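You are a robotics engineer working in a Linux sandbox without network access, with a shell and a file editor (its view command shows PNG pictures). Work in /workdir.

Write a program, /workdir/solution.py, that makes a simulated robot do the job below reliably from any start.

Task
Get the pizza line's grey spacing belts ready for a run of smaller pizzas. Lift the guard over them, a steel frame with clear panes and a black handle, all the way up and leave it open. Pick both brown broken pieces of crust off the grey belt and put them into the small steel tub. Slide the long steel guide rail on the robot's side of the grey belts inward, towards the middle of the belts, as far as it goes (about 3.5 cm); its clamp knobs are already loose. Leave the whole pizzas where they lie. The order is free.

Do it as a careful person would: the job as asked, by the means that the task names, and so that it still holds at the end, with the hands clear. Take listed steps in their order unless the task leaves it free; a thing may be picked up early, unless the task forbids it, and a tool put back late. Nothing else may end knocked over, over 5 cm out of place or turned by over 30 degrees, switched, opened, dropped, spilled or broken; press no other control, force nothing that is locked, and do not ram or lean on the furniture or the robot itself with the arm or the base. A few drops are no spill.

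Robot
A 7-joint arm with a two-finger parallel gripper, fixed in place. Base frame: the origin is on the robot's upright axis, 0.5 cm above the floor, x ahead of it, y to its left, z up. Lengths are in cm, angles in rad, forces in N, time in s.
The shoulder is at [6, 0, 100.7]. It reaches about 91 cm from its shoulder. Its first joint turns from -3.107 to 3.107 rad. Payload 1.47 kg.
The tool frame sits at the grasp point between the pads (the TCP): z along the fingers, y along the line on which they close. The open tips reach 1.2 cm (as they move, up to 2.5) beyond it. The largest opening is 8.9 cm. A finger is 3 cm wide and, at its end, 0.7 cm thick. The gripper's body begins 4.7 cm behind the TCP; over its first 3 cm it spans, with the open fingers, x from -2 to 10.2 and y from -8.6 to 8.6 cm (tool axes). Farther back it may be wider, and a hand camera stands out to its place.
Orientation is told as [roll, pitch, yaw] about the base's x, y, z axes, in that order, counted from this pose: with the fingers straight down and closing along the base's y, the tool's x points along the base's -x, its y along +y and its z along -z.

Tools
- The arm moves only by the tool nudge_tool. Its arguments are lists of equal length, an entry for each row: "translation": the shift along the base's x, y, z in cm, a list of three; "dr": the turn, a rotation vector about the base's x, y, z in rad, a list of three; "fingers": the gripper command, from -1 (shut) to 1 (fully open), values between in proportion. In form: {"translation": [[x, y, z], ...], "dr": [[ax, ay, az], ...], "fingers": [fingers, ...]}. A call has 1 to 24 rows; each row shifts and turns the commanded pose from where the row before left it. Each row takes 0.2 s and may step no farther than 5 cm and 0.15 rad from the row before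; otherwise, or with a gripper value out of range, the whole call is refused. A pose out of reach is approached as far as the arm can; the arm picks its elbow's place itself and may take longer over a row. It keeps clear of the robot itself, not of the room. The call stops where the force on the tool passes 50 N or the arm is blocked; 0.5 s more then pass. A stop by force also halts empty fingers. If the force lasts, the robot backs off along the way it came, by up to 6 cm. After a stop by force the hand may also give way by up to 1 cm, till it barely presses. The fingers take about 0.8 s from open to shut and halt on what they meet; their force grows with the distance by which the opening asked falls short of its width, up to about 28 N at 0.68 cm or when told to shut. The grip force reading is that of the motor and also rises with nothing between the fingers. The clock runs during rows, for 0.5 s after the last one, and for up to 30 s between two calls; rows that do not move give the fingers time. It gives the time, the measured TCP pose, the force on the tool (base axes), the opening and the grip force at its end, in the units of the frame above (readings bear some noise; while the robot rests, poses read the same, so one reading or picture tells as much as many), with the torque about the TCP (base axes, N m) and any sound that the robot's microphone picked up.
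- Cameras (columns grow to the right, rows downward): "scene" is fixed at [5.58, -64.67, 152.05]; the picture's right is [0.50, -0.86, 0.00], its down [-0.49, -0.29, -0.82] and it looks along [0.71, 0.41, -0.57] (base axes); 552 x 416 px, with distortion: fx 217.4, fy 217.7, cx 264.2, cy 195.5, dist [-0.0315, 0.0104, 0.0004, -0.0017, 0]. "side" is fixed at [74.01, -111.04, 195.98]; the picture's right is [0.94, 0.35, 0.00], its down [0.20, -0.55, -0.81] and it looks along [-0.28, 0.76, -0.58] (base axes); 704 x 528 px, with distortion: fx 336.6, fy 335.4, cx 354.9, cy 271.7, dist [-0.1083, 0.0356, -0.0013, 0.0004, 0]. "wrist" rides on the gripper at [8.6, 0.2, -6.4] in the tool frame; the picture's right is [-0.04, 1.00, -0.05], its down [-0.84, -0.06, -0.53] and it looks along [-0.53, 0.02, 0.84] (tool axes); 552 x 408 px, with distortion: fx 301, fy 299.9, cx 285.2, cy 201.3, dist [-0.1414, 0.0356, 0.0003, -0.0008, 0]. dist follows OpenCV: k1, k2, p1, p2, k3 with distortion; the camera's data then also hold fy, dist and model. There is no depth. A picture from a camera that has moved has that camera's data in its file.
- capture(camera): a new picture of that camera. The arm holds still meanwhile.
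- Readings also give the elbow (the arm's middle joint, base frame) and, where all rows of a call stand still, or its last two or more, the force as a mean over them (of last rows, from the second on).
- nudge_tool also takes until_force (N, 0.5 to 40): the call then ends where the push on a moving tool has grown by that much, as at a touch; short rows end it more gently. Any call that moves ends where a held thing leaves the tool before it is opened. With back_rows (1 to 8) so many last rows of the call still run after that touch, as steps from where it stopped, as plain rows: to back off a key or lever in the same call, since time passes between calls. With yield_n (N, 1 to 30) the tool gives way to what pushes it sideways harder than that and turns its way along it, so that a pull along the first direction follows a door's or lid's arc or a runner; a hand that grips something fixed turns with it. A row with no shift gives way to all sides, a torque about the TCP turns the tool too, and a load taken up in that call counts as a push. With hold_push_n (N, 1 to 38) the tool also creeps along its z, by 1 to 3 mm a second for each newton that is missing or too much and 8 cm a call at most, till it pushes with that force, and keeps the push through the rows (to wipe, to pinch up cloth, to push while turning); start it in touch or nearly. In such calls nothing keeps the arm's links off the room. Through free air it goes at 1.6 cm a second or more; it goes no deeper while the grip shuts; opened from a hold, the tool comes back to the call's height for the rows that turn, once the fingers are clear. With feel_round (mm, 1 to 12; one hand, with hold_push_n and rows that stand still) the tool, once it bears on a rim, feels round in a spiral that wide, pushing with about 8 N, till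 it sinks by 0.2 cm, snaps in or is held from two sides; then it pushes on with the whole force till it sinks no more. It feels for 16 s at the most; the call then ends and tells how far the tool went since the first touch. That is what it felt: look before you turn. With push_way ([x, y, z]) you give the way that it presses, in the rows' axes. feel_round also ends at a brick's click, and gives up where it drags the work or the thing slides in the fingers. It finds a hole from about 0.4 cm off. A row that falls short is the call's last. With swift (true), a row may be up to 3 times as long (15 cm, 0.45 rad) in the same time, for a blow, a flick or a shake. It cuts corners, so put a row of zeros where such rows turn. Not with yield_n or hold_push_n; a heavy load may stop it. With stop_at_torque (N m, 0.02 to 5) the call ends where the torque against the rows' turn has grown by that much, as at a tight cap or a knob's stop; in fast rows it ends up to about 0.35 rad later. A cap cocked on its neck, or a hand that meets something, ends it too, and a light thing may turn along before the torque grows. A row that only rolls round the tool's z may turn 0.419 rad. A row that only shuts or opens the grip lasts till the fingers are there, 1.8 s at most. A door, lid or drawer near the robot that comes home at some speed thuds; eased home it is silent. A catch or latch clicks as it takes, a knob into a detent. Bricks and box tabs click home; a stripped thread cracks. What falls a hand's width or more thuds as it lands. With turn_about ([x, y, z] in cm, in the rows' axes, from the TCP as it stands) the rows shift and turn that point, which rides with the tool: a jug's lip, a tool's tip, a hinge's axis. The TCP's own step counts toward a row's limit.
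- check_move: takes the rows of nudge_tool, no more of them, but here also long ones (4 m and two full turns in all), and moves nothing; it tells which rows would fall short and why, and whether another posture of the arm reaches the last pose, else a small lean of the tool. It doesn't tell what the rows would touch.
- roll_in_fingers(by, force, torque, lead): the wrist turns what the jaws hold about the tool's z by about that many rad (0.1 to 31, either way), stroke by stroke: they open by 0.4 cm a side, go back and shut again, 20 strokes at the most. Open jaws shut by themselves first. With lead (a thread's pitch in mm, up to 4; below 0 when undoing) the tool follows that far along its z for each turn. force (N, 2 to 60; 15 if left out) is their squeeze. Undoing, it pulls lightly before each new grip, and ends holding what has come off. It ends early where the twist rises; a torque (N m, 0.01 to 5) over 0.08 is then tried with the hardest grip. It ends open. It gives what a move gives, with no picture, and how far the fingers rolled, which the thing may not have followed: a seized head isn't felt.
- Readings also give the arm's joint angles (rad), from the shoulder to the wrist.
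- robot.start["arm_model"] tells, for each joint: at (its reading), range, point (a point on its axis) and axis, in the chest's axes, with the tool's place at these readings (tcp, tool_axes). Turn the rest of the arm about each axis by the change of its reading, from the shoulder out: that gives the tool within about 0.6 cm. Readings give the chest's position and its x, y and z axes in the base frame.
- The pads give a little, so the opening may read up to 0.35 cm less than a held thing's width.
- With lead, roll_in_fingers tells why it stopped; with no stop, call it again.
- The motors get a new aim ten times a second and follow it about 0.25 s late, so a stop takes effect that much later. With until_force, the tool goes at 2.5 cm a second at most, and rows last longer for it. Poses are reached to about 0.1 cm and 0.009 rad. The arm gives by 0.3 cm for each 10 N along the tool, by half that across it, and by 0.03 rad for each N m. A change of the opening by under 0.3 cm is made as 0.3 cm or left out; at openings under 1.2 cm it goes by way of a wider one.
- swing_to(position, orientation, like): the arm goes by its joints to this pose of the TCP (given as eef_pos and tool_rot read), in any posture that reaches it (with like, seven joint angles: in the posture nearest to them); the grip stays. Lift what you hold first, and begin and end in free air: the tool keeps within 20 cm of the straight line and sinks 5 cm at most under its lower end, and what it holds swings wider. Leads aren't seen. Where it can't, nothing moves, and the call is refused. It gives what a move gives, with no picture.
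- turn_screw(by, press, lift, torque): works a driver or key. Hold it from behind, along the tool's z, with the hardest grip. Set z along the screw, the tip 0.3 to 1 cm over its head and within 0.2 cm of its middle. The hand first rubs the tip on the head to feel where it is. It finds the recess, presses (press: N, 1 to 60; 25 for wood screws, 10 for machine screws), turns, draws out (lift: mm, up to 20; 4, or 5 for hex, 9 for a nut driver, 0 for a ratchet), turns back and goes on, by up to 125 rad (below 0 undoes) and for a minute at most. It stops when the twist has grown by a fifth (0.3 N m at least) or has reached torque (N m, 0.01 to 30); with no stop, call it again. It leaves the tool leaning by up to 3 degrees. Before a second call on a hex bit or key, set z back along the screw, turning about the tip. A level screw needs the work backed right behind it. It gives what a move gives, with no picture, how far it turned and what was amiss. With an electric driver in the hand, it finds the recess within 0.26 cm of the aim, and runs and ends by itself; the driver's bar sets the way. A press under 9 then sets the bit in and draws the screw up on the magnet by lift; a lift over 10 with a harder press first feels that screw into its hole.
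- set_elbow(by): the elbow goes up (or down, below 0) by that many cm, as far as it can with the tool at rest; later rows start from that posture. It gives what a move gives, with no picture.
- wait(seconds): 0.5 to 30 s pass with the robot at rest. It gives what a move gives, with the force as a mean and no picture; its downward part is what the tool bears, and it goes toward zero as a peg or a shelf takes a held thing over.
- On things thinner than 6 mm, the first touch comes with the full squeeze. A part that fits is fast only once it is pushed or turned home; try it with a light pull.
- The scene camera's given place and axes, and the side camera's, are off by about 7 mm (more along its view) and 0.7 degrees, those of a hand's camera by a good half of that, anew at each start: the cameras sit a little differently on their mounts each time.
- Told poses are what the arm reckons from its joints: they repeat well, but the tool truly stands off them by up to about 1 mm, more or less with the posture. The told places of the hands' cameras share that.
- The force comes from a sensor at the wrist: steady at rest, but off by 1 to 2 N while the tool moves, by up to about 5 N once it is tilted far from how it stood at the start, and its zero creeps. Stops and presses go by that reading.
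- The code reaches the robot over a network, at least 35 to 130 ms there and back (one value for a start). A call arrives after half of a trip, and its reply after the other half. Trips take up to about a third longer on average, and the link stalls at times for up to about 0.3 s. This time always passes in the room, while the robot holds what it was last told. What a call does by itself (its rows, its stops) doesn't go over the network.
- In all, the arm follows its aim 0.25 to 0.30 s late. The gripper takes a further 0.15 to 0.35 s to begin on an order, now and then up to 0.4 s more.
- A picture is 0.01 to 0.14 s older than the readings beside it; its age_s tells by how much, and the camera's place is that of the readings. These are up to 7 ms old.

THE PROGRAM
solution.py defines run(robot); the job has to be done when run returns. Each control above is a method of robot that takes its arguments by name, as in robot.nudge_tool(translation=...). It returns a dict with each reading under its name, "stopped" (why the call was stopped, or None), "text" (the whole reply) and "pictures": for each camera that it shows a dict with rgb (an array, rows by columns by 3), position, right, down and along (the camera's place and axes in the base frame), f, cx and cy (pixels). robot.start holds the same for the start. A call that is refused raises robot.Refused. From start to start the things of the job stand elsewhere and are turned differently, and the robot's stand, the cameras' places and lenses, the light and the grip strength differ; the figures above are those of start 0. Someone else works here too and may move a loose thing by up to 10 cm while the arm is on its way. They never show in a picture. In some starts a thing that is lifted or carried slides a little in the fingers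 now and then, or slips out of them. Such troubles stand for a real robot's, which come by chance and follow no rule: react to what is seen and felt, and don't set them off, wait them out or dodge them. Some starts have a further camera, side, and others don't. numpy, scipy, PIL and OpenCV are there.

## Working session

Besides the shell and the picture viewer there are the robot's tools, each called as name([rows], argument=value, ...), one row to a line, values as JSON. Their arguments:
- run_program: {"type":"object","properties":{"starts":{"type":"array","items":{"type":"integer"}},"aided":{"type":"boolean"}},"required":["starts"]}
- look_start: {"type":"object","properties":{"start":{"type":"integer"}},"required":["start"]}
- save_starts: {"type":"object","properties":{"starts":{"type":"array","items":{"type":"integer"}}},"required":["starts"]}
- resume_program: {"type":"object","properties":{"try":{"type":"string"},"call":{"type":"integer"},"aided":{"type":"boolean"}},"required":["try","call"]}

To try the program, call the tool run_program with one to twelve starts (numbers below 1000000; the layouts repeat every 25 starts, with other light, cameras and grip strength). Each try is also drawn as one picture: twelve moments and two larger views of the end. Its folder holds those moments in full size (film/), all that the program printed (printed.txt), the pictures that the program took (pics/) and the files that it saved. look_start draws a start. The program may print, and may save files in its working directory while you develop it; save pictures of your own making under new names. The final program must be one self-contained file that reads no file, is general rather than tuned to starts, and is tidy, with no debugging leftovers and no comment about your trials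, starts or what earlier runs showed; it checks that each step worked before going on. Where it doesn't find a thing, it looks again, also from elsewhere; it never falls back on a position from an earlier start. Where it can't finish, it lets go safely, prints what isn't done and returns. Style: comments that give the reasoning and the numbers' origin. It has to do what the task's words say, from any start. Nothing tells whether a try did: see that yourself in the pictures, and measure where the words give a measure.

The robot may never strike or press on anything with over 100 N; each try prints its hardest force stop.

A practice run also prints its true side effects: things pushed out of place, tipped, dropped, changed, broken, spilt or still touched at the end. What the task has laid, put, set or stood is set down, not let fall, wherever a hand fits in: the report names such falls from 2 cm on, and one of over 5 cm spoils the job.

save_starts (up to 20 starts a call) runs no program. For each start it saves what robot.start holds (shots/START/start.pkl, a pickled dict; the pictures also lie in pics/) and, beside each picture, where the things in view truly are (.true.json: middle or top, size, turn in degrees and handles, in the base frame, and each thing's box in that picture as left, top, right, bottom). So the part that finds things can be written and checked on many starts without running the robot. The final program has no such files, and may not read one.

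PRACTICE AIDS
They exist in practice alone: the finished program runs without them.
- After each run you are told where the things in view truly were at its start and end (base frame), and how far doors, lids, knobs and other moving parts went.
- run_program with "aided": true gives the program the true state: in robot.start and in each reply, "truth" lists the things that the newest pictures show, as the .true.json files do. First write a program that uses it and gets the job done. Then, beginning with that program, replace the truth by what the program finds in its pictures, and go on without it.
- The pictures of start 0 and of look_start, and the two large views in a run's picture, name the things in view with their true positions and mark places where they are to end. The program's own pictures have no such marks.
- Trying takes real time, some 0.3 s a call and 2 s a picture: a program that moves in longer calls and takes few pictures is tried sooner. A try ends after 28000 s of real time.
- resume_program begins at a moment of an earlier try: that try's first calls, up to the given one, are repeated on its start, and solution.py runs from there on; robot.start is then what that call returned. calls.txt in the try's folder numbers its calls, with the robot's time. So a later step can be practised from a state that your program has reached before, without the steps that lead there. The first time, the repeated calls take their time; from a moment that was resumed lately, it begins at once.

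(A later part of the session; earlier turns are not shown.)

View /workdir/runs/026_start916/film.png

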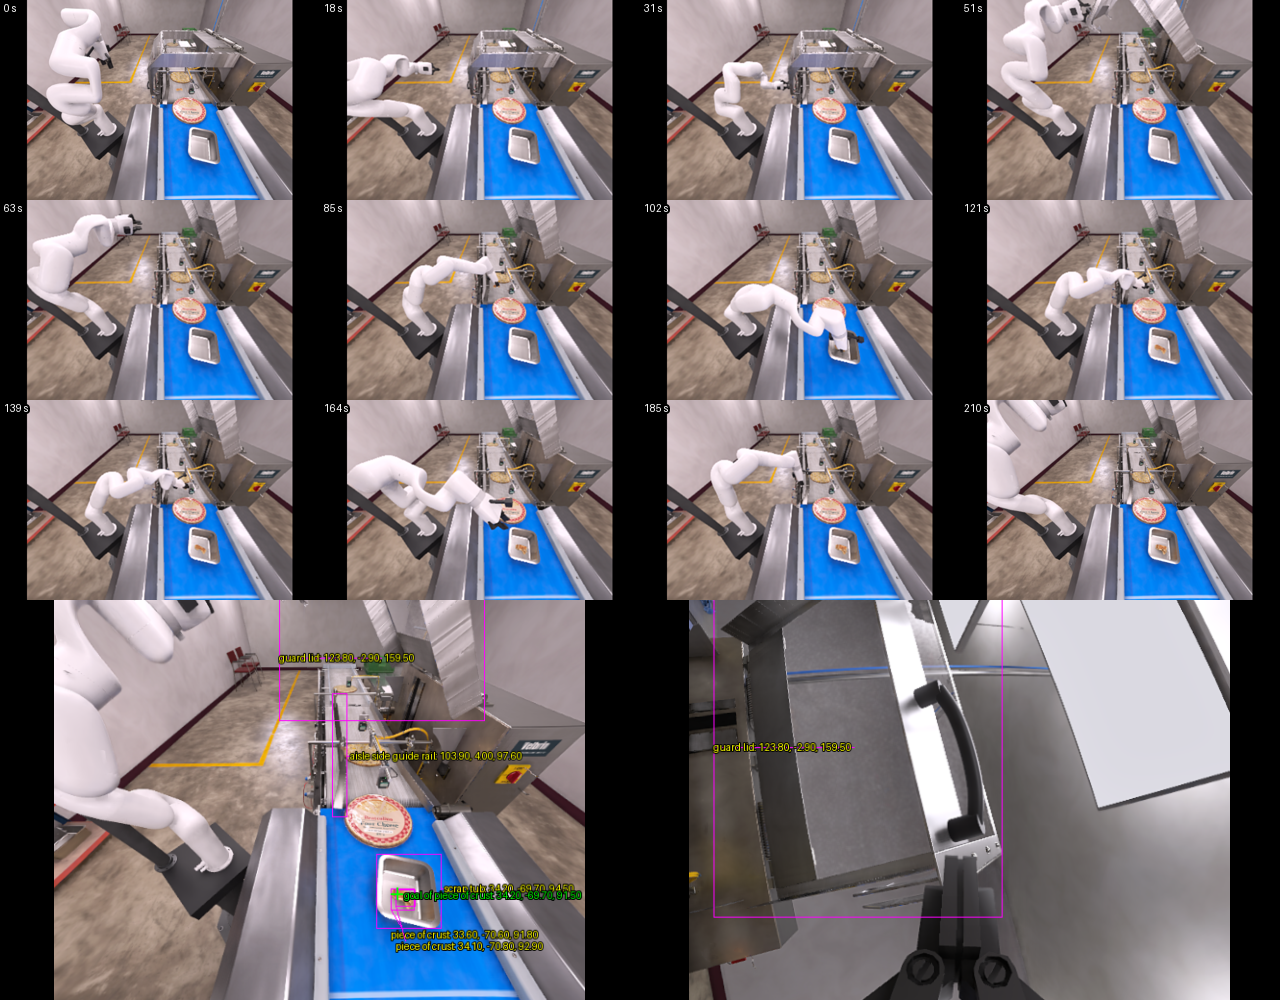

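run_program(starts=[31024,47219,58344,60107,72512,83900,91763,104818,215621,326433,437211,548045])

```text
start 31024: the program ran to its end; ended at 202 s after 106 calls; force stops 0; side effects: none; picture: runs/027_start31024/film.png
truly, at the start (base frame, cm): guard lid middle [73.1, 85.7, 125.3], turned to 10.4 degrees (shut 0.0, open 52.0); piece of crust middle [73.4, 31.3, 91.4]; scrap tub middle [67.0, -27.0, 94.5], turned 33.0 degrees; piece of crust middle [84.3, 29.1, 91.4]; aisle side guide rail middle [62.9, 74.8, 97.6], slid to 0.0 (shut 0.0, open 3.5)
truly, at the end (base frame, cm): guard lid middle [84.6, 85.5, 159.5], turned to 52.0 degrees (shut 0.0, open 52.0); piece of crust middle [67.1, -28.9, 91.8]; scrap tub middle [67.0, -27.0, 94.5], turned 33.0 degrees; piece of crust middle [66.4, -27.6, 93.0]; aisle side guide rail middle [66.4, 74.7, 97.6], slid to 3.5 (shut 0.0, open 3.5)
truly, parts that move: guard lid turns from 0 (shut) to 52 (open) degrees: 10.4 at the start, 10.4 to 52 on the way, 52 at the end; aisle side guide rail slides from 0 (shut) to 35 (open) mm: 0 at the start, 0 to 35 on the way, 35 at the end; aisle side entry clamp knob turns from 0 (shut) to 180 (open) degrees: 180 at the start, 180 to 180 on the way, 180 at the end; first air knob turns from 0 (shut) to 270 (open) degrees: 180 at the start, 180 to 180 on the way, 180 at the end; second air knob turns from 0 (shut) to 270 (open) degrees: 180 at the start, 180 to 180 on the way, 180 at the end; cabinet side entry clamp knob turns from 0 (shut) to 180 (open) degrees: 0 at the start, 0 to 0 on the way, 0 at the end

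start 47219: the program ran to its end; ended at 204 s after 104 calls; force stops 0; side effects: none; picture: runs/027_start47219/film.png
truly, at the start (base frame, cm): guard lid middle [92.3, 12.0, 115.3], turned to -0.0 degrees (shut 0.0, open 52.0); piece of crust middle [56.2, -28.7, 90.6]; scrap tub middle [14.8, -64.0, 93.8], turned 59.0 degrees; piece of crust middle [63.0, -37.4, 90.5]; aisle side guide rail middle [76.5, 11.2, 96.8], slid to 0.0 (shut 0.0, open 3.5); aisle side entry clamp knob middle [54.9, -12.1, 106.7], turned to 180.0 degrees (shut 0.0, open 180.0)
truly, at the end (base frame, cm): guard lid middle [99.9, 5.2, 158.7], turned to 52.0 degrees (shut 0.0, open 52.0); piece of crust middle [12.9, -65.2, 91.0]; scrap tub middle [14.8, -64.0, 93.8], turned 59.0 degrees; piece of crust middle [13.8, -62.1, 91.6]; aisle side guide rail middle [79.1, 8.8, 96.8], slid to 3.5 (shut 0.0, open 3.5)
truly, parts that move: guard lid turns from 0 (shut) to 52 (open) degrees: -0 at the start, -0 to 52 on the way, 52 at the end; aisle side guide rail slides from 0 (shut) to 35 (open) mm: 0 at the start, 0 to 35 on the way, 35 at the end; aisle side entry clamp knob turns from 0 (shut) to 180 (open) degrees: 180 at the start, 180 to 180 on the way, 180 at the end; second air knob turns from 0 (shut) to 270 (open) degrees: 180 at the start, 180 to 180 on the way, 180 at the end; first air knob turns from 0 (shut) to 270 (open) degrees: 180 at the start, 180 to 180 on the way, 180 at the end

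start 58344: the program ran to its end; ended at 236 s after 118 calls; force stops 0; side effects: none; picture: runs/027_start58344/film.png
truly, at the start (base frame, cm): guard lid middle [92.3, 12.0, 115.3], turned to -0.0 degrees (shut 0.0, open 52.0); piece of crust middle [56.2, -28.7, 90.6]; scrap tub middle [14.8, -64.0, 93.8], turned 59.0 degrees; piece of crust middle [63.0, -37.4, 90.5]; aisle side guide rail middle [76.5, 11.2, 96.8], slid to 0.0 (shut 0.0, open 3.5); aisle side entry clamp knob middle [54.9, -12.1, 106.7], turned to 180.0 degrees (shut 0.0, open 180.0)
truly, at the end (base frame, cm): guard lid middle [99.9, 5.2, 158.7], turned to 52.0 degrees (shut 0.0, open 52.0); piece of crust middle [14.1, -65.4, 91.0]; scrap tub middle [14.8, -64.0, 93.8], turned 59.0 degrees; piece of crust middle [14.3, -64.0, 92.2]; aisle side guide rail middle [79.1, 8.8, 96.8], slid to 3.5 (shut 0.0, open 3.5)
truly, parts that move: guard lid turns from 0 (shut) to 52 (open) degrees: -0 at the start, -0 to 52 on the way, 52 at the end; aisle side guide rail slides from 0 (shut) to 35 (open) mm: 0 at the start, 0 to 35 on the way, 35 at the end; aisle side entry clamp knob turns from 0 (shut) to 180 (open) degrees: 180 at the start, 180 to 180 on the way, 180 at the end; second air knob turns from 0 (shut) to 270 (open) degrees: 180 at the start, 180 to 180 on the way, 180 at the end; first air knob turns from 0 (shut) to 270 (open) degrees: 180 at the start, 180 to 180 on the way, 180 at the end; cabinet side entry clamp knob turns from 0 (shut) to 180 (open) degrees: 0 at the start, 0 to 0 on the way, 0 at the end

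start 60107: the program ran to its end; ended at 232 s after 116 calls; force stops 0; side effects: none; picture: runs/027_start60107/film.png
truly, at the start (base frame, cm): guard lid middle [107.7, 18.6, 115.0], turned to -0.0 degrees (shut 0.0, open 52.0); piece of crust middle [71.2, -21.8, 90.3]; scrap tub middle [31.6, -63.1, 93.4], turned -33.0 degrees; piece of crust middle [78.0, -30.6, 90.2]; aisle side guide rail middle [92.0, 17.8, 96.5], slid to 0.0 (shut 0.0, open 3.5); aisle side entry clamp knob middle [70.1, -5.2, 106.4], turned to 180.0 degrees (shut 0.0, open 180.0)
truly, at the end (base frame, cm): guard lid middle [115.3, 11.6, 158.4], turned to 52.0 degrees (shut 0.0, open 52.0); piece of crust middle [29.8, -63.4, 90.6]; scrap tub middle [31.6, -63.1, 93.4], turned -33.0 degrees; piece of crust middle [31.5, -65.4, 91.0]; aisle side guide rail middle [94.6, 15.5, 96.5], slid to 3.5 (shut 0.0, open 3.5)
truly, parts that move: guard lid turns from 0 (shut) to 52 (open) degrees: -0 at the start, -0 to 52 on the way, 52 at the end; aisle side guide rail slides from 0 (shut) to 35 (open) mm: 0 at the start, 0 to 35 on the way, 35 at the end; aisle side entry clamp knob turns from 0 (shut) to 180 (open) degrees: 180 at the start, 180 to 180 on the way, 180 at the end; first air knob turns from 0 (shut) to 270 (open) degrees: 180 at the start, 180 to 180 on the way, 180 at the end; second air knob turns from 0 (shut) to 270 (open) degrees: 180 at the start, 180 to 180 on the way, 180 at the end; cabinet side entry clamp knob turns from 0 (shut) to 180 (open) degrees: 0 at the start, 0 to 0 on the way, 0 at the end; crumb drawer slides from 0 (shut) to 740 (open) mm: 0 at the start, 0 to 0 on the way, 0 at the end

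start 72512: the program ran to its end; ended at 210 s after 100 calls; force stops 0; side effects: none; picture: runs/027_start72512/film.png
truly, at the start (base frame, cm): guard lid middle [109.1, 11.8, 116.2], turned to -0.0 degrees (shut 0.0, open 52.0); piece of crust middle [69.2, -25.3, 91.4]; scrap tub middle [28.5, -63.7, 94.7], turned -107.0 degrees; piece of crust middle [75.1, -34.6, 91.3]; aisle side guide rail middle [93.4, 12.4, 97.6], slid to 0.0 (shut 0.0, open 3.5); aisle side entry clamp knob middle [69.5, -8.7, 107.6], turned to 180.0 degrees (shut 0.0, open 180.0)
truly, at the end (base frame, cm): guard lid middle [116.0, 4.2, 159.5], turned to 52.0 degrees (shut 0.0, open 52.0); piece of crust middle [28.4, -66.0, 91.8]; scrap tub middle [28.5, -63.7, 94.7], turned -107.0 degrees; piece of crust middle [27.1, -62.4, 92.5]; aisle side guide rail middle [95.7, 9.8, 97.6], slid to 3.5 (shut 0.0, open 3.5)
truly, parts that move: guard lid turns from 0 (shut) to 52 (open) degrees: -0 at the start, -0 to 52 on the way, 52 at the end; aisle side guide rail slides from 0 (shut) to 35 (open) mm: 0 at the start, 0 to 35 on the way, 35 at the end; aisle side entry clamp knob turns from 0 (shut) to 180 (open) degrees: 180 at the start, 180 to 180 on the way, 180 at the end; first air knob turns from 0 (shut) to 270 (open) degrees: 180 at the start, 180 to 180 on the way, 180 at the end; second air knob turns from 0 (shut) to 270 (open) degrees: 180 at the start, 180 to 180 on the way, 180 at the end; cabinet side entry clamp knob turns from 0 (shut) to 180 (open) degrees: 0 at the start, 0 to 0 on the way, 0 at the end

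start 83900: the program ran to its end; ended at 231 s after 115 calls; force stops 0; side effects: none; picture: runs/027_start83900/film.png
truly, at the start (base frame, cm): guard lid middle [118.7, 14.4, 120.4], turned to 6.3 degrees (shut 0.0, open 52.0); piece of crust middle [81.9, -25.8, 90.1]; scrap tub middle [46.6, -68.0, 93.5], turned -46.0 degrees; piece of crust middle [88.5, -34.7, 90.1]; aisle side guide rail middle [103.6, 13.4, 96.3], slid to 0.0 (shut 0.0, open 3.5)
truly, at the end (base frame, cm): guard lid middle [126.8, 6.7, 158.2], turned to 52.0 degrees (shut 0.0, open 52.0); piece of crust middle [47.5, -71.2, 90.5]; scrap tub middle [46.6, -68.0, 93.5], turned -46.0 degrees; piece of crust middle [45.2, -67.8, 90.9]; aisle side guide rail middle [106.1, 11.0, 96.3], slid to 3.5 (shut 0.0, open 3.5)
truly, parts that move: guard lid turns from 0 (shut) to 52 (open) degrees: 6.3 at the start, 6.3 to 52 on the way, 52 at the end; aisle side guide rail slides from 0 (shut) to 35 (open) mm: 0 at the start, 0 to 35 on the way, 35 at the end; aisle side entry clamp knob turns from 0 (shut) to 180 (open) degrees: 180 at the start, 180 to 180 on the way, 180 at the end; first air knob turns from 0 (shut) to 270 (open) degrees: 180 at the start, 180 to 180 on the way, 180 at the end; second air knob turns from 0 (shut) to 270 (open) degrees: 180 at the start, 180 to 180 on the way, 180 at the end; cabinet side entry clamp knob turns from 0 (shut) to 180 (open) degrees: 0 at the start, 0 to 0 on the way, 0 at the end
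Trying again: the crust is not between the fingers.

start 91763: the program ran to its end; ended at 199 s after 93 calls; force stops 0; side effects: none; picture: runs/027_start91763/film.png
truly, at the start (base frame, cm): guard lid middle [106.7, 11.5, 115.1], turned to -0.0 degrees (shut 0.0, open 52.0); piece of crust middle [70.0, -28.8, 90.4]; scrap tub middle [33.0, -72.8, 93.6], turned 44.0 degrees; piece of crust middle [76.8, -37.6, 90.3]; aisle side guide rail middle [90.9, 10.8, 96.5], slid to 0.0 (shut 0.0, open 3.5)
truly, at the end (base frame, cm): guard lid middle [114.2, 4.5, 158.5], turned to 52.0 degrees (shut 0.0, open 52.0); piece of crust middle [32.3, -72.8, 90.8]; scrap tub middle [33.0, -72.8, 93.6], turned 44.0 degrees; piece of crust middle [33.1, -74.3, 91.8]; aisle side guide rail middle [93.5, 8.5, 96.5], slid to 3.5 (shut 0.0, open 3.5)
truly, parts that move: guard lid turns from 0 (shut) to 52 (open) degrees: -0 at the start, -0 to 52 on the way, 52 at the end; aisle side guide rail slides from 0 (shut) to 35 (open) mm: 0 at the start, 0 to 35 on the way, 35 at the end; aisle side entry clamp knob turns from 0 (shut) to 180 (open) degrees: 180 at the start, 180 to 180 on the way, 180 at the end; first air knob turns from 0 (shut) to 270 (open) degrees: 180 at the start, 180 to 180 on the way, 180 at the end; second air knob turns from 0 (shut) to 270 (open) degrees: 180 at the start, 180 to 180 on the way, 180 at the end; cabinet side entry clamp knob turns from 0 (shut) to 180 (open) degrees: 0 at the start, 0 to 0 on the way, 0 at the end

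start 104818: the program ran to its end; ended at 202 s after 99 calls; force stops 0; side effects: none; picture: runs/027_start104818/film.png
truly, at the start (base frame, cm): guard lid middle [62.2, 98.8, 120.3], turned to 6.7 degrees (shut 0.0, open 52.0); piece of crust middle [67.4, 44.5, 89.6]; scrap tub middle [69.1, -10.7, 93.0], turned 32.0 degrees; piece of crust middle [78.5, 43.4, 89.6]; aisle side guide rail middle [52.9, 86.9, 95.8], slid to 0.0 (shut 0.0, open 3.5)
truly, at the end (base frame, cm): guard lid middle [73.4, 99.6, 157.8], turned to 52.0 degrees (shut 0.0, open 52.0); piece of crust middle [68.4, -11.7, 90.1]; scrap tub middle [69.1, -10.7, 93.0], turned 32.0 degrees; piece of crust middle [72.1, -10.5, 90.1]; aisle side guide rail middle [56.4, 87.1, 95.8], slid to 3.5 (shut 0.0, open 3.5)
truly, parts that move: guard lid turns from 0 (shut) to 52 (open) degrees: 6.7 at the start, 6.7 to 52 on the way, 52 at the end; aisle side guide rail slides from 0 (shut) to 35 (open) mm: 0 at the start, 0 to 35 on the way, 35 at the end; aisle side entry clamp knob turns from 0 (shut) to 180 (open) degrees: 180 at the start, 180 to 180 on the way, 180 at the end; first air knob turns from 0 (shut) to 270 (open) degrees: 180 at the start, 180 to 180 on the way, 180 at the end; second air knob turns from 0 (shut) to 270 (open) degrees: 180 at the start, 180 to 180 on the way, 180 at the end; cabinet side entry clamp knob turns from 0 (shut) to 180 (open) degrees: 0 at the start, 0 to 0 on the way, 0 at the end

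start 215621: the program ran to its end; ended at 211 s after 100 calls; force stops 0; side effects: none; picture: runs/027_start215621/film.png
truly, at the start (base frame, cm): guard lid middle [110.3, 7.2, 114.8], turned to -0.0 degrees (shut 0.0, open 52.0); piece of crust middle [69.3, -28.6, 90.1]; scrap tub middle [29.4, -69.4, 93.2], turned -123.0 degrees; piece of crust middle [74.9, -38.1, 90.0]; aisle side guide rail middle [94.6, 8.4, 96.3], slid to 0.0 (shut 0.0, open 3.5)
truly, at the end (base frame, cm): guard lid middle [117.0, -0.6, 158.2], turned to 52.0 degrees (shut 0.0, open 52.0); piece of crust middle [28.6, -71.3, 90.5]; scrap tub middle [29.4, -69.4, 93.2], turned -123.0 degrees; piece of crust middle [29.3, -71.1, 91.7]; aisle side guide rail middle [96.9, 5.7, 96.3], slid to 3.5 (shut 0.0, open 3.5)
truly, parts that move: guard lid turns from 0 (shut) to 52 (open) degrees: -0 at the start, -0 to 52 on the way, 52 at the end; aisle side guide rail slides from 0 (shut) to 35 (open) mm: 0 at the start, 0 to 35 on the way, 35 at the end; aisle side entry clamp knob turns from 0 (shut) to 180 (open) degrees: 180 at the start, 180 to 180 on the way, 180 at the end; first air knob turns from 0 (shut) to 270 (open) degrees: 180 at the start, 180 to 180 on the way, 180 at the end; second air knob turns from 0 (shut) to 270 (open) degrees: 180 at the start, 180 to 180 on the way, 180 at the end; cabinet side entry clamp knob turns from 0 (shut) to 180 (open) degrees: 0 at the start, 0 to 0 on the way, 0 at the end; crumb drawer slides from 0 (shut) to 740 (open) mm: 0 at the start, 0 to 0 on the way, 0 at the end

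start 326433: the program ran to its end; ended at 193 s after 95 calls; force stops 0; side effects: none; picture: runs/027_start326433/film.png
truly, at the start (base frame, cm): guard lid middle [114.9, -5.2, 123.9], turned to 8.7 degrees (shut 0.0, open 52.0); piece of crust middle [73.1, -40.1, 91.5]; scrap tub middle [30.6, -74.9, 94.8], turned -56.0 degrees; piece of crust middle [78.4, -49.9, 91.4]; aisle side guide rail middle [100.0, -4.3, 97.7], slid to 0.0 (shut 0.0, open 3.5)
truly, at the end (base frame, cm): guard lid middle [122.0, -14.2, 159.6], turned to 52.0 degrees (shut 0.0, open 52.0); piece of crust middle [30.6, -78.2, 91.9]; scrap tub middle [30.6, -74.9, 94.8], turned -56.0 degrees; piece of crust middle [29.7, -74.3, 92.3]; aisle side guide rail middle [102.1, -7.0, 97.7], slid to 3.5 (shut 0.0, open 3.5)
truly, parts that move: guard lid turns from 0 (shut) to 52 (open) degrees: 8.7 at the start, 8.6 to 52 on the way, 52 at the end; aisle side guide rail slides from 0 (shut) to 35 (open) mm: 0 at the start, 0 to 35 on the way, 35 at the end; aisle side entry clamp knob turns from 0 (shut) to 180 (open) degrees: 180 at the start, 180 to 180 on the way, 180 at the end; first air knob turns from 0 (shut) to 270 (open) degrees: 180 at the start, 180 to 180 on the way, 180 at the end; second air knob turns from 0 (shut) to 270 (open) degrees: 180 at the start, 180 to 180 on the way, 180 at the end; cabinet side entry clamp knob turns from 0 (shut) to 180 (open) degrees: 0 at the start, 0 to 0 on the way, 0 at the end; crumb drawer slides from 0 (shut) to 740 (open) mm: 0 at the start, 0 to 0 on the way, 0 at the end

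start 437211: the program ran to its end; ended at 212 s after 107 calls; force stops 0; side effects: none; picture: runs/027_start437211/film.png
truly, at the start (base frame, cm): guard lid middle [108.3, 21.8, 121.6], turned to 6.7 degrees (shut 0.0, open 52.0); piece of crust middle [73.9, -20.3, 91.0]; scrap tub middle [38.8, -66.6, 94.2], turned -83.0 degrees; piece of crust middle [80.9, -28.9, 91.0]; aisle side guide rail middle [93.4, 20.0, 97.2], slid to 0.0 (shut 0.0, open 3.5); aisle side entry clamp knob middle [72.2, -3.8, 107.2], turned to 180.0 degrees (shut 0.0, open 180.0)
truly, at the end (base frame, cm): guard lid middle [116.9, 14.5, 159.1], turned to 52.0 degrees (shut 0.0, open 52.0); piece of crust middle [40.1, -68.7, 91.4]; scrap tub middle [38.8, -66.6, 94.2], turned -83.0 degrees; piece of crust middle [39.5, -67.6, 92.6]; aisle side guide rail middle [96.0, 17.7, 97.2], slid to 3.5 (shut 0.0, open 3.5)
truly, parts that move: guard lid turns from 0 (shut) to 52 (open) degrees: 6.7 at the start, 6.7 to 52 on the way, 52 at the end; aisle side guide rail slides from 0 (shut) to 35 (open) mm: 0 at the start, 0 to 35 on the way, 35 at the end; aisle side entry clamp knob turns from 0 (shut) to 180 (open) degrees: 180 at the start, 180 to 180 on the way, 180 at the end; first air knob turns from 0 (shut) to 270 (open) degrees: 180 at the start, 180 to 180 on the way, 180 at the end; second air knob turns from 0 (shut) to 270 (open) degrees: 180 at the start, 180 to 180 on the way, 180 at the end; cabinet side entry clamp knob turns from 0 (shut) to 180 (open) degrees: 0 at the start, 0 to 0 on the way, 0 at the end; crumb drawer slides from 0 (shut) to 740 (open) mm: 0 at the start, 0 to 0 on the way, 0 at the end

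start 548045: the program ran to its end; ended at 216 s after 98 calls; force stops 0; side effects: none; picture: runs/027_start548045/film.png
truly, at the start (base frame, cm): guard lid middle [111.4, 3.4, 114.9], turned to -0.0 degrees (shut 0.0, open 52.0); piece of crust middle [69.8, -31.7, 90.1]; scrap tub middle [23.8, -67.9, 93.4], turned -176.0 degrees; piece of crust middle [75.3, -41.3, 90.1]; aisle side guide rail middle [95.7, 4.8, 96.3], slid to 0.0 (shut 0.0, open 3.5)
truly, at the end (base frame, cm): guard lid middle [118.0, -4.5, 158.2], turned to 52.0 degrees (shut 0.0, open 52.0); piece of crust middle [24.9, -70.9, 90.5]; scrap tub middle [23.8, -67.9, 93.4], turned -176.0 degrees; piece of crust middle [23.4, -68.2, 91.5]; aisle side guide rail middle [98.0, 2.1, 96.3], slid to 3.5 (shut 0.0, open 3.5)
truly, parts that move: guard lid turns from 0 (shut) to 52 (open) degrees: -0 at the start, -0 to 52 on the way, 52 at the end; aisle side guide rail slides from 0 (shut) to 35 (open) mm: 0 at the start, 0 to 35 on the way, 35 at the end; aisle side entry clamp knob turns from 0 (shut) to 180 (open) degrees: 180 at the start, 180 to 180 on the way, 180 at the end; first air knob turns from 0 (shut) to 270 (open) degrees: 180 at the start, 180 to 180 on the way, 180 at the end; second air knob turns from 0 (shut) to 270 (open) degrees: 180 at the start, 180 to 180 on the way, 180 at the end; cabinet side entry clamp knob turns from 0 (shut) to 180 (open) degrees: 0 at the start, 0 to 0 on the way, 0 at the end
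```

```bash
cd /workdir && ls runs/027_start83900/pics | grep png; cut -c1-150 runs/027_start83900/calls.txt | grep -n -i -E "capture" | head -30; python3 - <<'E'
import glob,cv2,numpy as np
fs=sorted(f for f in glob.glob('runs/027_start83900/pics/*wrist.png'))
ims=[]
for f in fs[4:]:
    im=cv2.resize(cv2.imread(f),(368,272)); cv2.putText(im,f.split('/')[-1][:3],(4,18),0,0.6,(0,255,255),2); ims.append(im)
while len(ims)%4: ims.append(np.zeros_like(ims[0]))
cv2.imwrite('tmp/z.png',np.vstack([np.hstack(ims[k:k+4]) for k in range(0,len(ims),4)]))
E
```

```text
000_scene.png
000_side.png
000_wrist.png
007_wrist.png
010_wrist.png
017_wrist.png
038_wrist.png
042_wrist.png
048_wrist.png
057_wrist.png
061_wrist.png
065_wrist.png
071_wrist.png
073_wrist.png
079_wrist.png
088_wrist.png
092_wrist.png
095_wrist.png
097_wrist.png
103_wrist.png
111_wrist.png
115_wrist.png
119_wrist.png
124_wrist.png
126_wrist.png
143_wrist.png
6:6 9.3 s capture
8:8 12.4 s capture
14:14 21.1 s capture
28:28 60.7 s capture
32:32 65.7 s capture
36:36 71.4 s capture
43:43 85.5 s capture
46:46 95.9 s capture
49:49 104.5 s capture
54:54 111.7 s capture
56:56 113.7 s capture
61:61 122.0 s capture
68:68 138.2 s capture
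71:71 147.6 s capture
74:74 150.5 s capture
76:76 152.7 s capture
81:81 159.1 s capture
88:88 171.9 s capture
91:91 182.5 s capture
94:94 191.5 s capture
99:99 198.7 s capture
101:101 201.1 s capture
115:115 231.3 s capture
```

View /workdir/tmp/z.png

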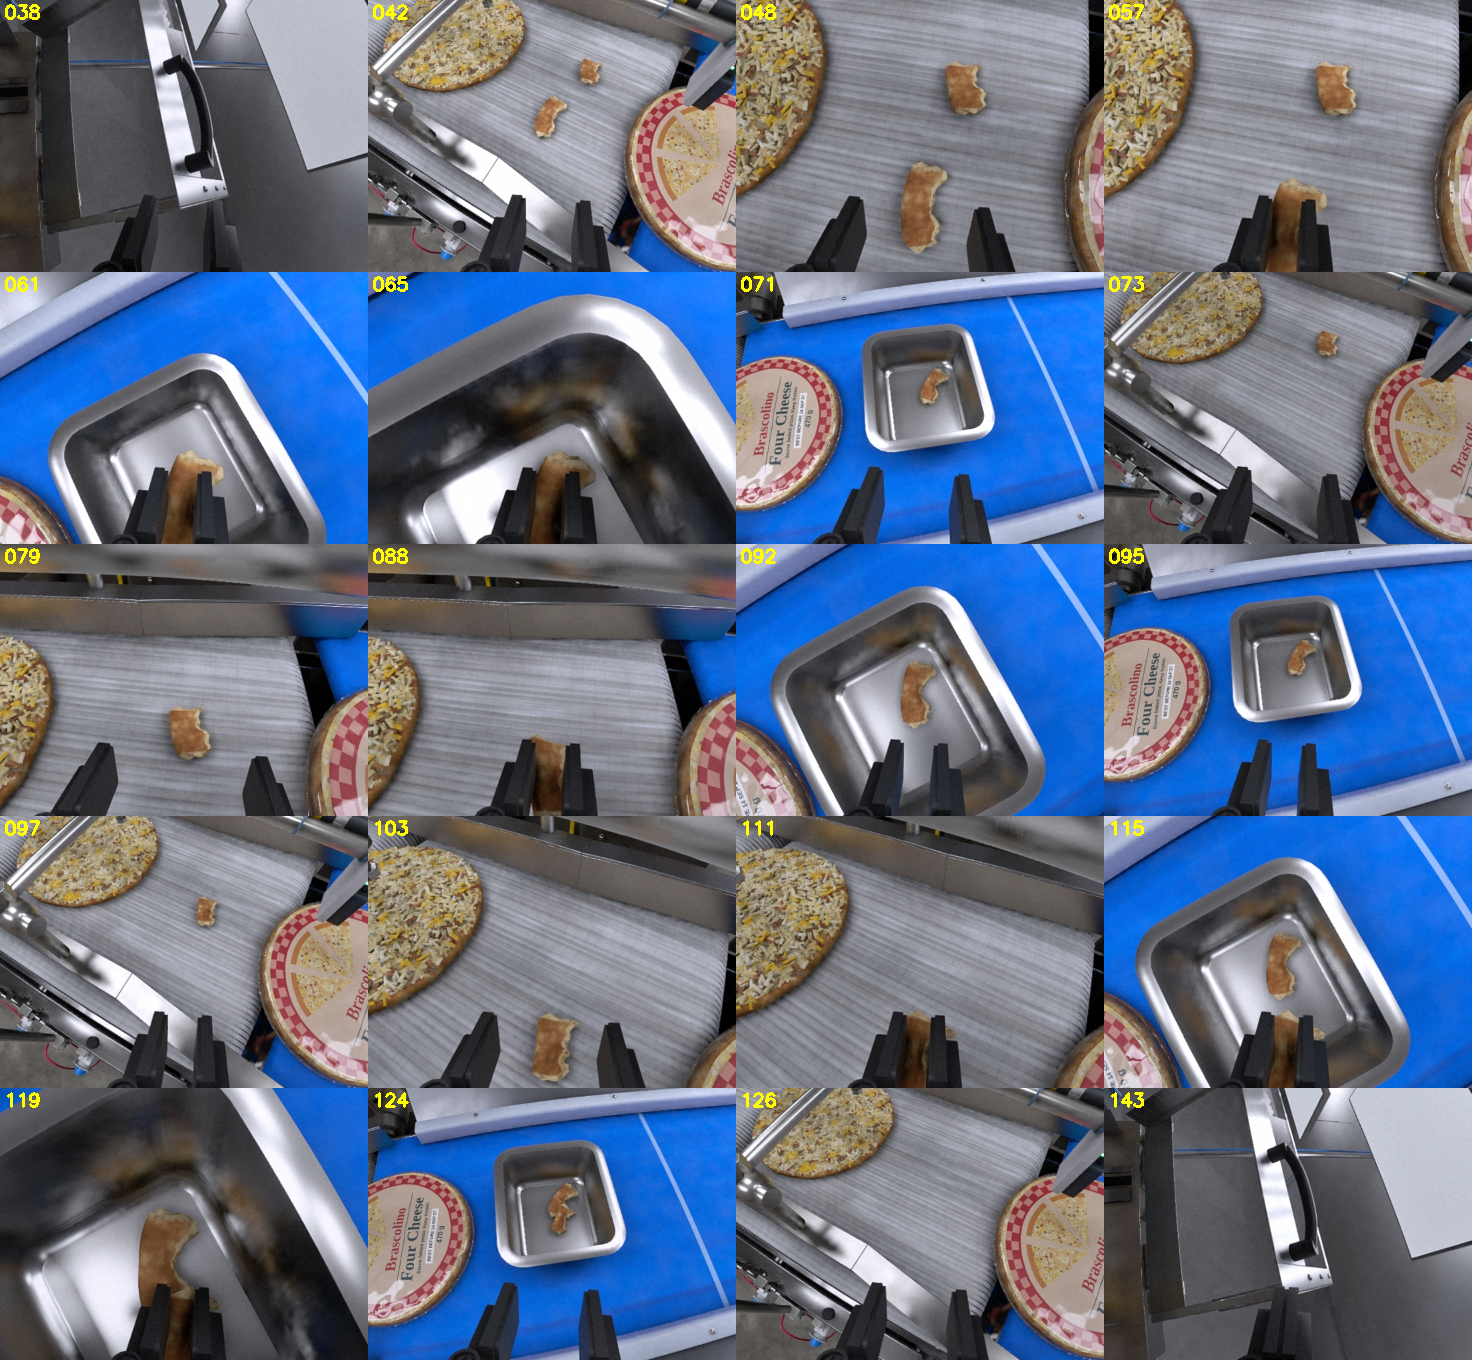

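run_program(starts=[650115,661322,672801,683452,694978,705129,716380,727606,738859,749910,751064,762291])

```text
start 650115: the program ran to its end; ended at 199 s after 97 calls; force stops 0; side effects: none; picture: runs/028_start650115/film.png
truly, at the start (base frame, cm): guard lid middle [106.3, 6.1, 120.9], turned to 6.3 degrees (shut 0.0, open 52.0); piece of crust middle [70.2, -34.7, 90.6]; scrap tub middle [25.2, -69.2, 93.8], turned -143.0 degrees; piece of crust middle [76.9, -43.5, 90.5]; aisle side guide rail middle [91.2, 4.9, 96.7], slid to 0.0 (shut 0.0, open 3.5); aisle side entry clamp knob middle [69.2, -18.1, 106.7], turned to 180.0 degrees (shut 0.0, open 180.0)
truly, at the end (base frame, cm): guard lid middle [114.5, -1.5, 158.7], turned to 52.0 degrees (shut 0.0, open 52.0); piece of crust middle [24.6, -71.7, 90.9]; scrap tub middle [25.2, -69.2, 93.8], turned -143.0 degrees; piece of crust middle [23.8, -68.0, 91.5]; aisle side guide rail middle [93.8, 2.5, 96.7], slid to 3.5 (shut 0.0, open 3.5)
truly, parts that move: guard lid turns from 0 (shut) to 52 (open) degrees: 6.3 at the start, 6.2 to 52 on the way, 52 at the end; aisle side guide rail slides from 0 (shut) to 35 (open) mm: 0 at the start, 0 to 35 on the way, 35 at the end; aisle side entry clamp knob turns from 0 (shut) to 180 (open) degrees: 180 at the start, 180 to 180 on the way, 180 at the end; first air knob turns from 0 (shut) to 270 (open) degrees: 180 at the start, 180 to 180 on the way, 180 at the end; second air knob turns from 0 (shut) to 270 (open) degrees: 180 at the start, 180 to 180 on the way, 180 at the end; cabinet side entry clamp knob turns from 0 (shut) to 180 (open) degrees: 0 at the start, 0 to 0 on the way, 0 at the end

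start 661322: the program ran to its end; ended at 188 s after 95 calls; force stops 0; side effects: none; picture: runs/028_start661322/film.png
truly, at the start (base frame, cm): guard lid middle [115.6, 11.3, 115.5], turned to -0.0 degrees (shut 0.0, open 52.0); piece of crust middle [78.3, -28.3, 90.7]; scrap tub middle [41.2, -71.7, 93.9], turned 116.0 degrees; piece of crust middle [84.8, -37.3, 90.7]; aisle side guide rail middle [99.9, 10.9, 96.9], slid to 0.0 (shut 0.0, open 3.5)
truly, at the end (base frame, cm): guard lid middle [123.0, 4.2, 158.8], turned to 52.0 degrees (shut 0.0, open 52.0); piece of crust middle [41.7, -69.7, 91.1]; scrap tub middle [41.2, -71.7, 93.9], turned 116.0 degrees; piece of crust middle [39.7, -70.7, 91.8]; aisle side guide rail middle [102.4, 8.5, 96.9], slid to 3.5 (shut 0.0, open 3.5)
truly, parts that move: guard lid turns from 0 (shut) to 52 (open) degrees: -0 at the start, -0 to 52 on the way, 52 at the end; aisle side guide rail slides from 0 (shut) to 35 (open) mm: 0 at the start, 0 to 35 on the way, 35 at the end; aisle side entry clamp knob turns from 0 (shut) to 180 (open) degrees: 180 at the start, 180 to 180 on the way, 180 at the end; first air knob turns from 0 (shut) to 270 (open) degrees: 180 at the start, 180 to 180 on the way, 180 at the end; second air knob turns from 0 (shut) to 270 (open) degrees: 180 at the start, 180 to 180 on the way, 180 at the end; cabinet side entry clamp knob turns from 0 (shut) to 180 (open) degrees: 0 at the start, 0 to 0 on the way, 0 at the end

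start 672801: the program ran to its end; ended at 205 s after 95 calls; force stops 0; side effects: none; picture: runs/028_start672801/film.png
truly, at the start (base frame, cm): guard lid middle [117.1, 9.1, 122.7], turned to 7.9 degrees (shut 0.0, open 52.0); piece of crust middle [77.3, -28.0, 91.0]; scrap tub middle [32.1, -64.4, 94.2], turned -66.0 degrees; piece of crust middle [83.1, -37.5, 91.0]; aisle side guide rail middle [102.1, 9.3, 97.2], slid to 0.0 (shut 0.0, open 3.5); aisle side entry clamp knob middle [77.9, -11.4, 107.2], turned to 180.0 degrees (shut 0.0, open 180.0)
truly, at the end (base frame, cm): guard lid middle [124.6, 0.6, 159.1], turned to 52.0 degrees (shut 0.0, open 52.0); piece of crust middle [30.5, -65.8, 91.4]; scrap tub middle [32.1, -64.4, 94.2], turned -66.0 degrees; piece of crust middle [33.2, -66.2, 92.0]; aisle side guide rail middle [104.4, 6.6, 97.2], slid to 3.5 (shut 0.0, open 3.5)
truly, parts that move: guard lid turns from 0 (shut) to 52 (open) degrees: 7.9 at the start, 7.9 to 52 on the way, 52 at the end; aisle side guide rail slides from 0 (shut) to 35 (open) mm: 0 at the start, 0 to 35 on the way, 35 at the end; aisle side entry clamp knob turns from 0 (shut) to 180 (open) degrees: 180 at the start, 180 to 180 on the way, 180 at the end; first air knob turns from 0 (shut) to 270 (open) degrees: 180 at the start, 180 to 180 on the way, 180 at the end; second air knob turns from 0 (shut) to 270 (open) degrees: 180 at the start, 180 to 180 on the way, 180 at the end; cabinet side entry clamp knob turns from 0 (shut) to 180 (open) degrees: 0 at the start, 0 to 0 on the way, 0 at the end

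start 683452: the program ran to its end; ended at 194 s after 94 calls; force stops 0; side effects: none; picture: runs/028_start683452/film.png
truly, at the start (base frame, cm): guard lid middle [110.6, 19.1, 122.4], turned to 8.1 degrees (shut 0.0, open 52.0); piece of crust middle [75.2, -22.3, 90.6]; scrap tub middle [35.1, -64.6, 93.8], turned -136.0 degrees; piece of crust middle [82.1, -31.1, 90.5]; aisle side guide rail middle [95.6, 17.5, 96.8], slid to 0.0 (shut 0.0, open 3.5); aisle side entry clamp knob middle [74.0, -5.8, 106.7], turned to 180.0 degrees (shut 0.0, open 180.0)
truly, at the end (base frame, cm): guard lid middle [119.0, 11.5, 158.7], turned to 52.0 degrees (shut 0.0, open 52.0); piece of crust middle [34.4, -65.3, 91.0]; scrap tub middle [35.1, -64.6, 93.8], turned -136.0 degrees; piece of crust middle [34.9, -66.2, 92.1]; aisle side guide rail middle [98.2, 15.2, 96.8], slid to 3.5 (shut 0.0, open 3.5)
truly, parts that move: guard lid turns from 0 (shut) to 52 (open) degrees: 8.1 at the start, 7.9 to 52 on the way, 52 at the end; aisle side guide rail slides from 0 (shut) to 35 (open) mm: 0 at the start, 0 to 35 on the way, 35 at the end; aisle side entry clamp knob turns from 0 (shut) to 180 (open) degrees: 180 at the start, 180 to 180 on the way, 180 at the end; first air knob turns from 0 (shut) to 270 (open) degrees: 180 at the start, 180 to 180 on the way, 180 at the end; second air knob turns from 0 (shut) to 270 (open) degrees: 180 at the start, 180 to 180 on the way, 180 at the end; cabinet side entry clamp knob turns from 0 (shut) to 180 (open) degrees: 0 at the start, 0 to 0 on the way, 0 at the end; crumb drawer slides from 0 (shut) to 740 (open) mm: 0 at the start, 0 to 0 on the way, 0 at the end

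start 694978: the program ran to its end; ended at 212 s after 109 calls; force stops 0; side effects: none; picture: runs/028_start694978/film.png
truly, at the start (base frame, cm): guard lid middle [77.8, 81.1, 121.5], turned to 6.6 degrees (shut 0.0, open 52.0); piece of crust middle [74.4, 26.8, 90.9]; scrap tub middle [70.7, -29.9, 94.2], turned -6.0 degrees; piece of crust middle [85.1, 23.9, 90.9]; aisle side guide rail middle [66.7, 70.9, 97.1], slid to 0.0 (shut 0.0, open 3.5)
truly, at the end (base frame, cm): guard lid middle [89.0, 80.2, 159.0], turned to 52.0 degrees (shut 0.0, open 52.0); piece of crust middle [71.8, -32.2, 91.3]; scrap tub middle [70.7, -29.9, 94.2], turned -6.0 degrees; piece of crust middle [71.4, -31.2, 92.4]; aisle side guide rail middle [70.2, 70.6, 97.1], slid to 3.5 (shut 0.0, open 3.5)
truly, parts that move: guard lid turns from 0 (shut) to 52 (open) degrees: 6.6 at the start, 6.6 to 52 on the way, 52 at the end; aisle side guide rail slides from 0 (shut) to 35 (open) mm: 0 at the start, 0 to 35 on the way, 35 at the end; aisle side entry clamp knob turns from 0 (shut) to 180 (open) degrees: 180 at the start, 180 to 180 on the way, 180 at the end; second air knob turns from 0 (shut) to 270 (open) degrees: 180 at the start, 180 to 180 on the way, 180 at the end; first air knob turns from 0 (shut) to 270 (open) degrees: 180 at the start, 180 to 180 on the way, 180 at the end; cabinet side entry clamp knob turns from 0 (shut) to 180 (open) degrees: 0 at the start, 0 to 0 on the way, 0 at the end

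start 705129: the program ran to its end; ended at 222 s after 110 calls; force stops 0; side effects: none; picture: runs/028_start705129/film.png
truly, at the start (base frame, cm): guard lid middle [79.1, 80.8, 115.5], turned to -0.0 degrees (shut 0.0, open 52.0); piece of crust middle [73.4, 26.7, 90.7]; scrap tub middle [70.5, -31.8, 93.9], turned -167.0 degrees; piece of crust middle [84.0, 23.5, 90.7]; aisle side guide rail middle [66.8, 71.0, 96.9], slid to 0.0 (shut 0.0, open 3.5)
truly, at the end (base frame, cm): guard lid middle [89.3, 79.6, 158.8], turned to 52.0 degrees (shut 0.0, open 52.0); piece of crust middle [70.9, -34.0, 91.1]; scrap tub middle [70.5, -31.8, 93.9], turned -167.0 degrees; piece of crust middle [70.3, -32.3, 92.3]; aisle side guide rail middle [70.3, 70.6, 96.9], slid to 3.5 (shut 0.0, open 3.5)
truly, parts that move: guard lid turns from 0 (shut) to 52 (open) degrees: -0 at the start, -0 to 52 on the way, 52 at the end; aisle side guide rail slides from 0 (shut) to 35 (open) mm: 0 at the start, 0 to 35 on the way, 35 at the end; aisle side entry clamp knob turns from 0 (shut) to 180 (open) degrees: 180 at the start, 180 to 180 on the way, 180 at the end; first air knob turns from 0 (shut) to 270 (open) degrees: 180 at the start, 180 to 180 on the way, 180 at the end; second air knob turns from 0 (shut) to 270 (open) degrees: 180 at the start, 180 to 180 on the way, 180 at the end; cabinet side entry clamp knob turns from 0 (shut) to 180 (open) degrees: 0 at the start, 0 to 0 on the way, 0 at the end

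start 716380: the program ran to its end; ended at 228 s after 115 calls; force stops 0; side effects: none; picture: runs/028_start716380/film.png
truly, at the start (base frame, cm): guard lid middle [79.0, 83.8, 124.5], turned to 10.2 degrees (shut 0.0, open 52.0); piece of crust middle [74.1, 29.5, 90.8]; scrap tub middle [68.2, -27.4, 94.1], turned -157.0 degrees; piece of crust middle [84.8, 26.3, 90.8]; aisle side guide rail middle [67.8, 73.9, 97.0], slid to 0.0 (shut 0.0, open 3.5)
truly, at the end (base frame, cm): guard lid middle [90.4, 82.4, 158.9], turned to 52.0 degrees (shut 0.0, open 52.0); piece of crust middle [68.5, -29.2, 91.2]; scrap tub middle [68.2, -27.4, 94.1], turned -157.0 degrees; piece of crust middle [67.5, -27.7, 92.4]; aisle side guide rail middle [71.3, 73.5, 97.0], slid to 3.5 (shut 0.0, open 3.5)
truly, parts that move: guard lid turns from 0 (shut) to 52 (open) degrees: 10.2 at the start, 10.2 to 52 on the way, 52 at the end; aisle side guide rail slides from 0 (shut) to 35 (open) mm: 0 at the start, 0 to 35 on the way, 35 at the end; aisle side entry clamp knob turns from 0 (shut) to 180 (open) degrees: 180 at the start, 180 to 180 on the way, 180 at the end; first air knob turns from 0 (shut) to 270 (open) degrees: 180 at the start, 180 to 180 on the way, 180 at the end; second air knob turns from 0 (shut) to 270 (open) degrees: 180 at the start, 180 to 180 on the way, 180 at the end; cabinet side entry clamp knob turns from 0 (shut) to 180 (open) degrees: 0 at the start, 0 to 0 on the way, 0 at the end; crumb drawer slides from 0 (shut) to 740 (open) mm: 0 at the start, 0 to 0 on the way, 0 at the end
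Trying again: the crust is not between the fingers.

start 727606: the program ran to its end; ended at 196 s after 95 calls; force stops 0; side effects: none; picture: runs/028_start727606/film.png
truly, at the start (base frame, cm): guard lid middle [117.7, 0.0, 115.3], turned to -0.0 degrees (shut 0.0, open 52.0); piece of crust middle [75.3, -34.1, 90.5]; scrap tub middle [27.3, -68.0, 93.9], turned -16.0 degrees; piece of crust middle [80.6, -43.9, 90.5]; aisle side guide rail middle [102.1, 1.8, 96.7], slid to 0.0 (shut 0.0, open 3.5)
truly, at the end (base frame, cm): guard lid middle [124.1, -8.0, 158.6], turned to 52.0 degrees (shut 0.0, open 52.0); piece of crust middle [26.8, -70.7, 90.9]; scrap tub middle [27.3, -68.0, 93.9], turned -16.0 degrees; piece of crust middle [26.7, -68.0, 92.0]; aisle side guide rail middle [104.2, -1.0, 96.7], slid to 3.5 (shut 0.0, open 3.5)
truly, parts that move: guard lid turns from 0 (shut) to 52 (open) degrees: -0 at the start, -0 to 52 on the way, 52 at the end; aisle side guide rail slides from 0 (shut) to 35 (open) mm: 0 at the start, 0 to 35 on the way, 35 at the end; aisle side entry clamp knob turns from 0 (shut) to 180 (open) degrees: 180 at the start, 180 to 180 on the way, 180 at the end; first air knob turns from 0 (shut) to 270 (open) degrees: 180 at the start, 180 to 180 on the way, 180 at the end; second air knob turns from 0 (shut) to 270 (open) degrees: 180 at the start, 180 to 180 on the way, 180 at the end; cabinet side entry clamp knob turns from 0 (shut) to 180 (open) degrees: 0 at the start, 0 to 0 on the way, 0 at the end

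start 738859: the program ran to its end; ended at 230 s after 114 calls; force stops 0; side effects: none; picture: runs/028_start738859/film.png
truly, at the start (base frame, cm): guard lid middle [111.9, 21.6, 122.1], turned to 7.5 degrees (shut 0.0, open 52.0); piece of crust middle [76.9, -20.1, 90.7]; scrap tub middle [32.2, -57.2, 93.9], turned -41.0 degrees; piece of crust middle [83.8, -28.8, 90.7]; aisle side guide rail middle [97.0, 20.0, 96.9], slid to 0.0 (shut 0.0, open 3.5)
truly, at the end (base frame, cm): guard lid middle [120.4, 14.1, 158.9], turned to 52.0 degrees (shut 0.0, open 52.0); piece of crust middle [31.2, -59.5, 91.1]; scrap tub middle [32.2, -57.2, 93.9], turned -41.0 degrees; piece of crust middle [32.0, -57.1, 92.3]; aisle side guide rail middle [99.6, 17.6, 96.9], slid to 3.5 (shut 0.0, open 3.5)
truly, parts that move: guard lid turns from 0 (shut) to 52 (open) degrees: 7.5 at the start, 7.5 to 52 on the way, 52 at the end; aisle side guide rail slides from 0 (shut) to 35 (open) mm: 0 at the start, 0 to 35 on the way, 35 at the end; aisle side entry clamp knob turns from 0 (shut) to 180 (open) degrees: 180 at the start, 180 to 180 on the way, 180 at the end; first air knob turns from 0 (shut) to 270 (open) degrees: 180 at the start, 180 to 180 on the way, 180 at the end; second air knob turns from 0 (shut) to 270 (open) degrees: 180 at the start, 180 to 180 on the way, 180 at the end; cabinet side entry clamp knob turns from 0 (shut) to 180 (open) degrees: 0 at the start, 0 to 0 on the way, 0 at the end
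Trying again: the crust is not between the fingers.

start 749910: the program ran to its end; ended at 204 s after 97 calls; force stops 0; side effects: none; picture: runs/028_start749910/film.png
truly, at the start (base frame, cm): guard lid middle [115.6, 18.3, 124.3], turned to 9.6 degrees (shut 0.0, open 52.0); piece of crust middle [79.7, -22.7, 91.1]; scrap tub middle [35.9, -62.5, 94.3], turned 136.0 degrees; piece of crust middle [86.4, -31.5, 91.1]; aisle side guide rail middle [100.7, 16.8, 97.3], slid to 0.0 (shut 0.0, open 3.5)
truly, at the end (base frame, cm): guard lid middle [124.0, 10.5, 159.2], turned to 52.0 degrees (shut 0.0, open 52.0); piece of crust middle [34.3, -62.4, 91.5]; scrap tub middle [35.9, -62.5, 94.3], turned 136.0 degrees; piece of crust middle [35.1, -64.0, 92.4]; aisle side guide rail middle [103.3, 14.5, 97.3], slid to 3.5 (shut 0.0, open 3.5)
truly, parts that move: guard lid turns from 0 (shut) to 52 (open) degrees: 9.6 at the start, 9.6 to 52 on the way, 52 at the end; aisle side guide rail slides from 0 (shut) to 35 (open) mm: 0 at the start, 0 to 35 on the way, 35 at the end; aisle side entry clamp knob turns from 0 (shut) to 180 (open) degrees: 180 at the start, 180 to 180 on the way, 180 at the end; first air knob turns from 0 (shut) to 270 (open) degrees: 180 at the start, 180 to 180 on the way, 180 at the end; second air knob turns from 0 (shut) to 270 (open) degrees: 180 at the start, 180 to 180 on the way, 180 at the end; cabinet side entry clamp knob turns from 0 (shut) to 180 (open) degrees: 0 at the start, 0 to 0 on the way, 0 at the end

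start 751064: the program ran to its end; ended at 199 s after 95 calls; force stops 0; side effects: none; picture: runs/028_start751064/film.png
truly, at the start (base frame, cm): guard lid middle [112.2, 4.1, 122.0], turned to 6.4 degrees (shut 0.0, open 52.0); piece of crust middle [71.7, -32.3, 91.6]; scrap tub middle [28.8, -69.1, 94.9], turned -162.0 degrees; piece of crust middle [77.4, -41.9, 91.6]; aisle side guide rail middle [97.1, 4.5, 97.8], slid to 0.0 (shut 0.0, open 3.5)
truly, at the end (base frame, cm): guard lid middle [119.5, -4.4, 159.7], turned to 52.0 degrees (shut 0.0, open 52.0); piece of crust middle [28.0, -70.6, 92.0]; scrap tub middle [28.8, -69.1, 94.9], turned -162.0 degrees; piece of crust middle [27.8, -67.7, 93.0]; aisle side guide rail middle [99.4, 1.9, 97.8], slid to 3.5 (shut 0.0, open 3.5)
truly, parts that move: guard lid turns from 0 (shut) to 52 (open) degrees: 6.4 at the start, 6.4 to 52 on the way, 52 at the end; aisle side guide rail slides from 0 (shut) to 35 (open) mm: 0 at the start, 0 to 35 on the way, 35 at the end; aisle side entry clamp knob turns from 0 (shut) to 180 (open) degrees: 180 at the start, 180 to 180 on the way, 180 at the end; first air knob turns from 0 (shut) to 270 (open) degrees: 180 at the start, 180 to 180 on the way, 180 at the end; second air knob turns from 0 (shut) to 270 (open) degrees: 180 at the start, 180 to 180 on the way, 180 at the end; cabinet side entry clamp knob turns from 0 (shut) to 180 (open) degrees: 0 at the start, 0 to 0 on the way, 0 at the end

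start 762291: the program ran to its end; ended at 215 s after 105 calls; force stops 0; side effects: none; picture: runs/028_start762291/film.png
truly, at the start (base frame, cm): guard lid middle [117.4, 5.1, 116.2], turned to -0.0 degrees (shut 0.0, open 52.0); piece of crust middle [75.3, -29.4, 91.4]; scrap tub middle [34.2, -69.7, 94.5], turned 24.0 degrees; piece of crust middle [80.6, -39.1, 91.3]; aisle side guide rail middle [101.7, 6.7, 97.6], slid to 0.0 (shut 0.0, open 3.5)
truly, at the end (base frame, cm): guard lid middle [123.8, -2.9, 159.5], turned to 52.0 degrees (shut 0.0, open 52.0); piece of crust middle [33.3, -70.7, 91.8]; scrap tub middle [34.2, -69.7, 94.5], turned 24.0 degrees; piece of crust middle [34.0, -71.1, 92.9]; aisle side guide rail middle [103.9, 4.0, 97.6], slid to 3.5 (shut 0.0, open 3.5)
truly, parts that move: guard lid turns from 0 (shut) to 52 (open) degrees: -0 at the start, -0 to 52 on the way, 52 at the end; aisle side guide rail slides from 0 (shut) to 35 (open) mm: 0 at the start, 0 to 35 on the way, 35 at the end; aisle side entry clamp knob turns from 0 (shut) to 180 (open) degrees: 180 at the start, 180 to 180 on the way, 180 at the end; first air knob turns from 0 (shut) to 270 (open) degrees: 180 at the start, 180 to 180 on the way, 180 at the end; second air knob turns from 0 (shut) to 270 (open) degrees: 180 at the start, 180 to 180 on the way, 180 at the end; cabinet side entry clamp knob turns from 0 (shut) to 180 (open) degrees: 0 at the start, 0 to 0 on the way, 0 at the end
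```

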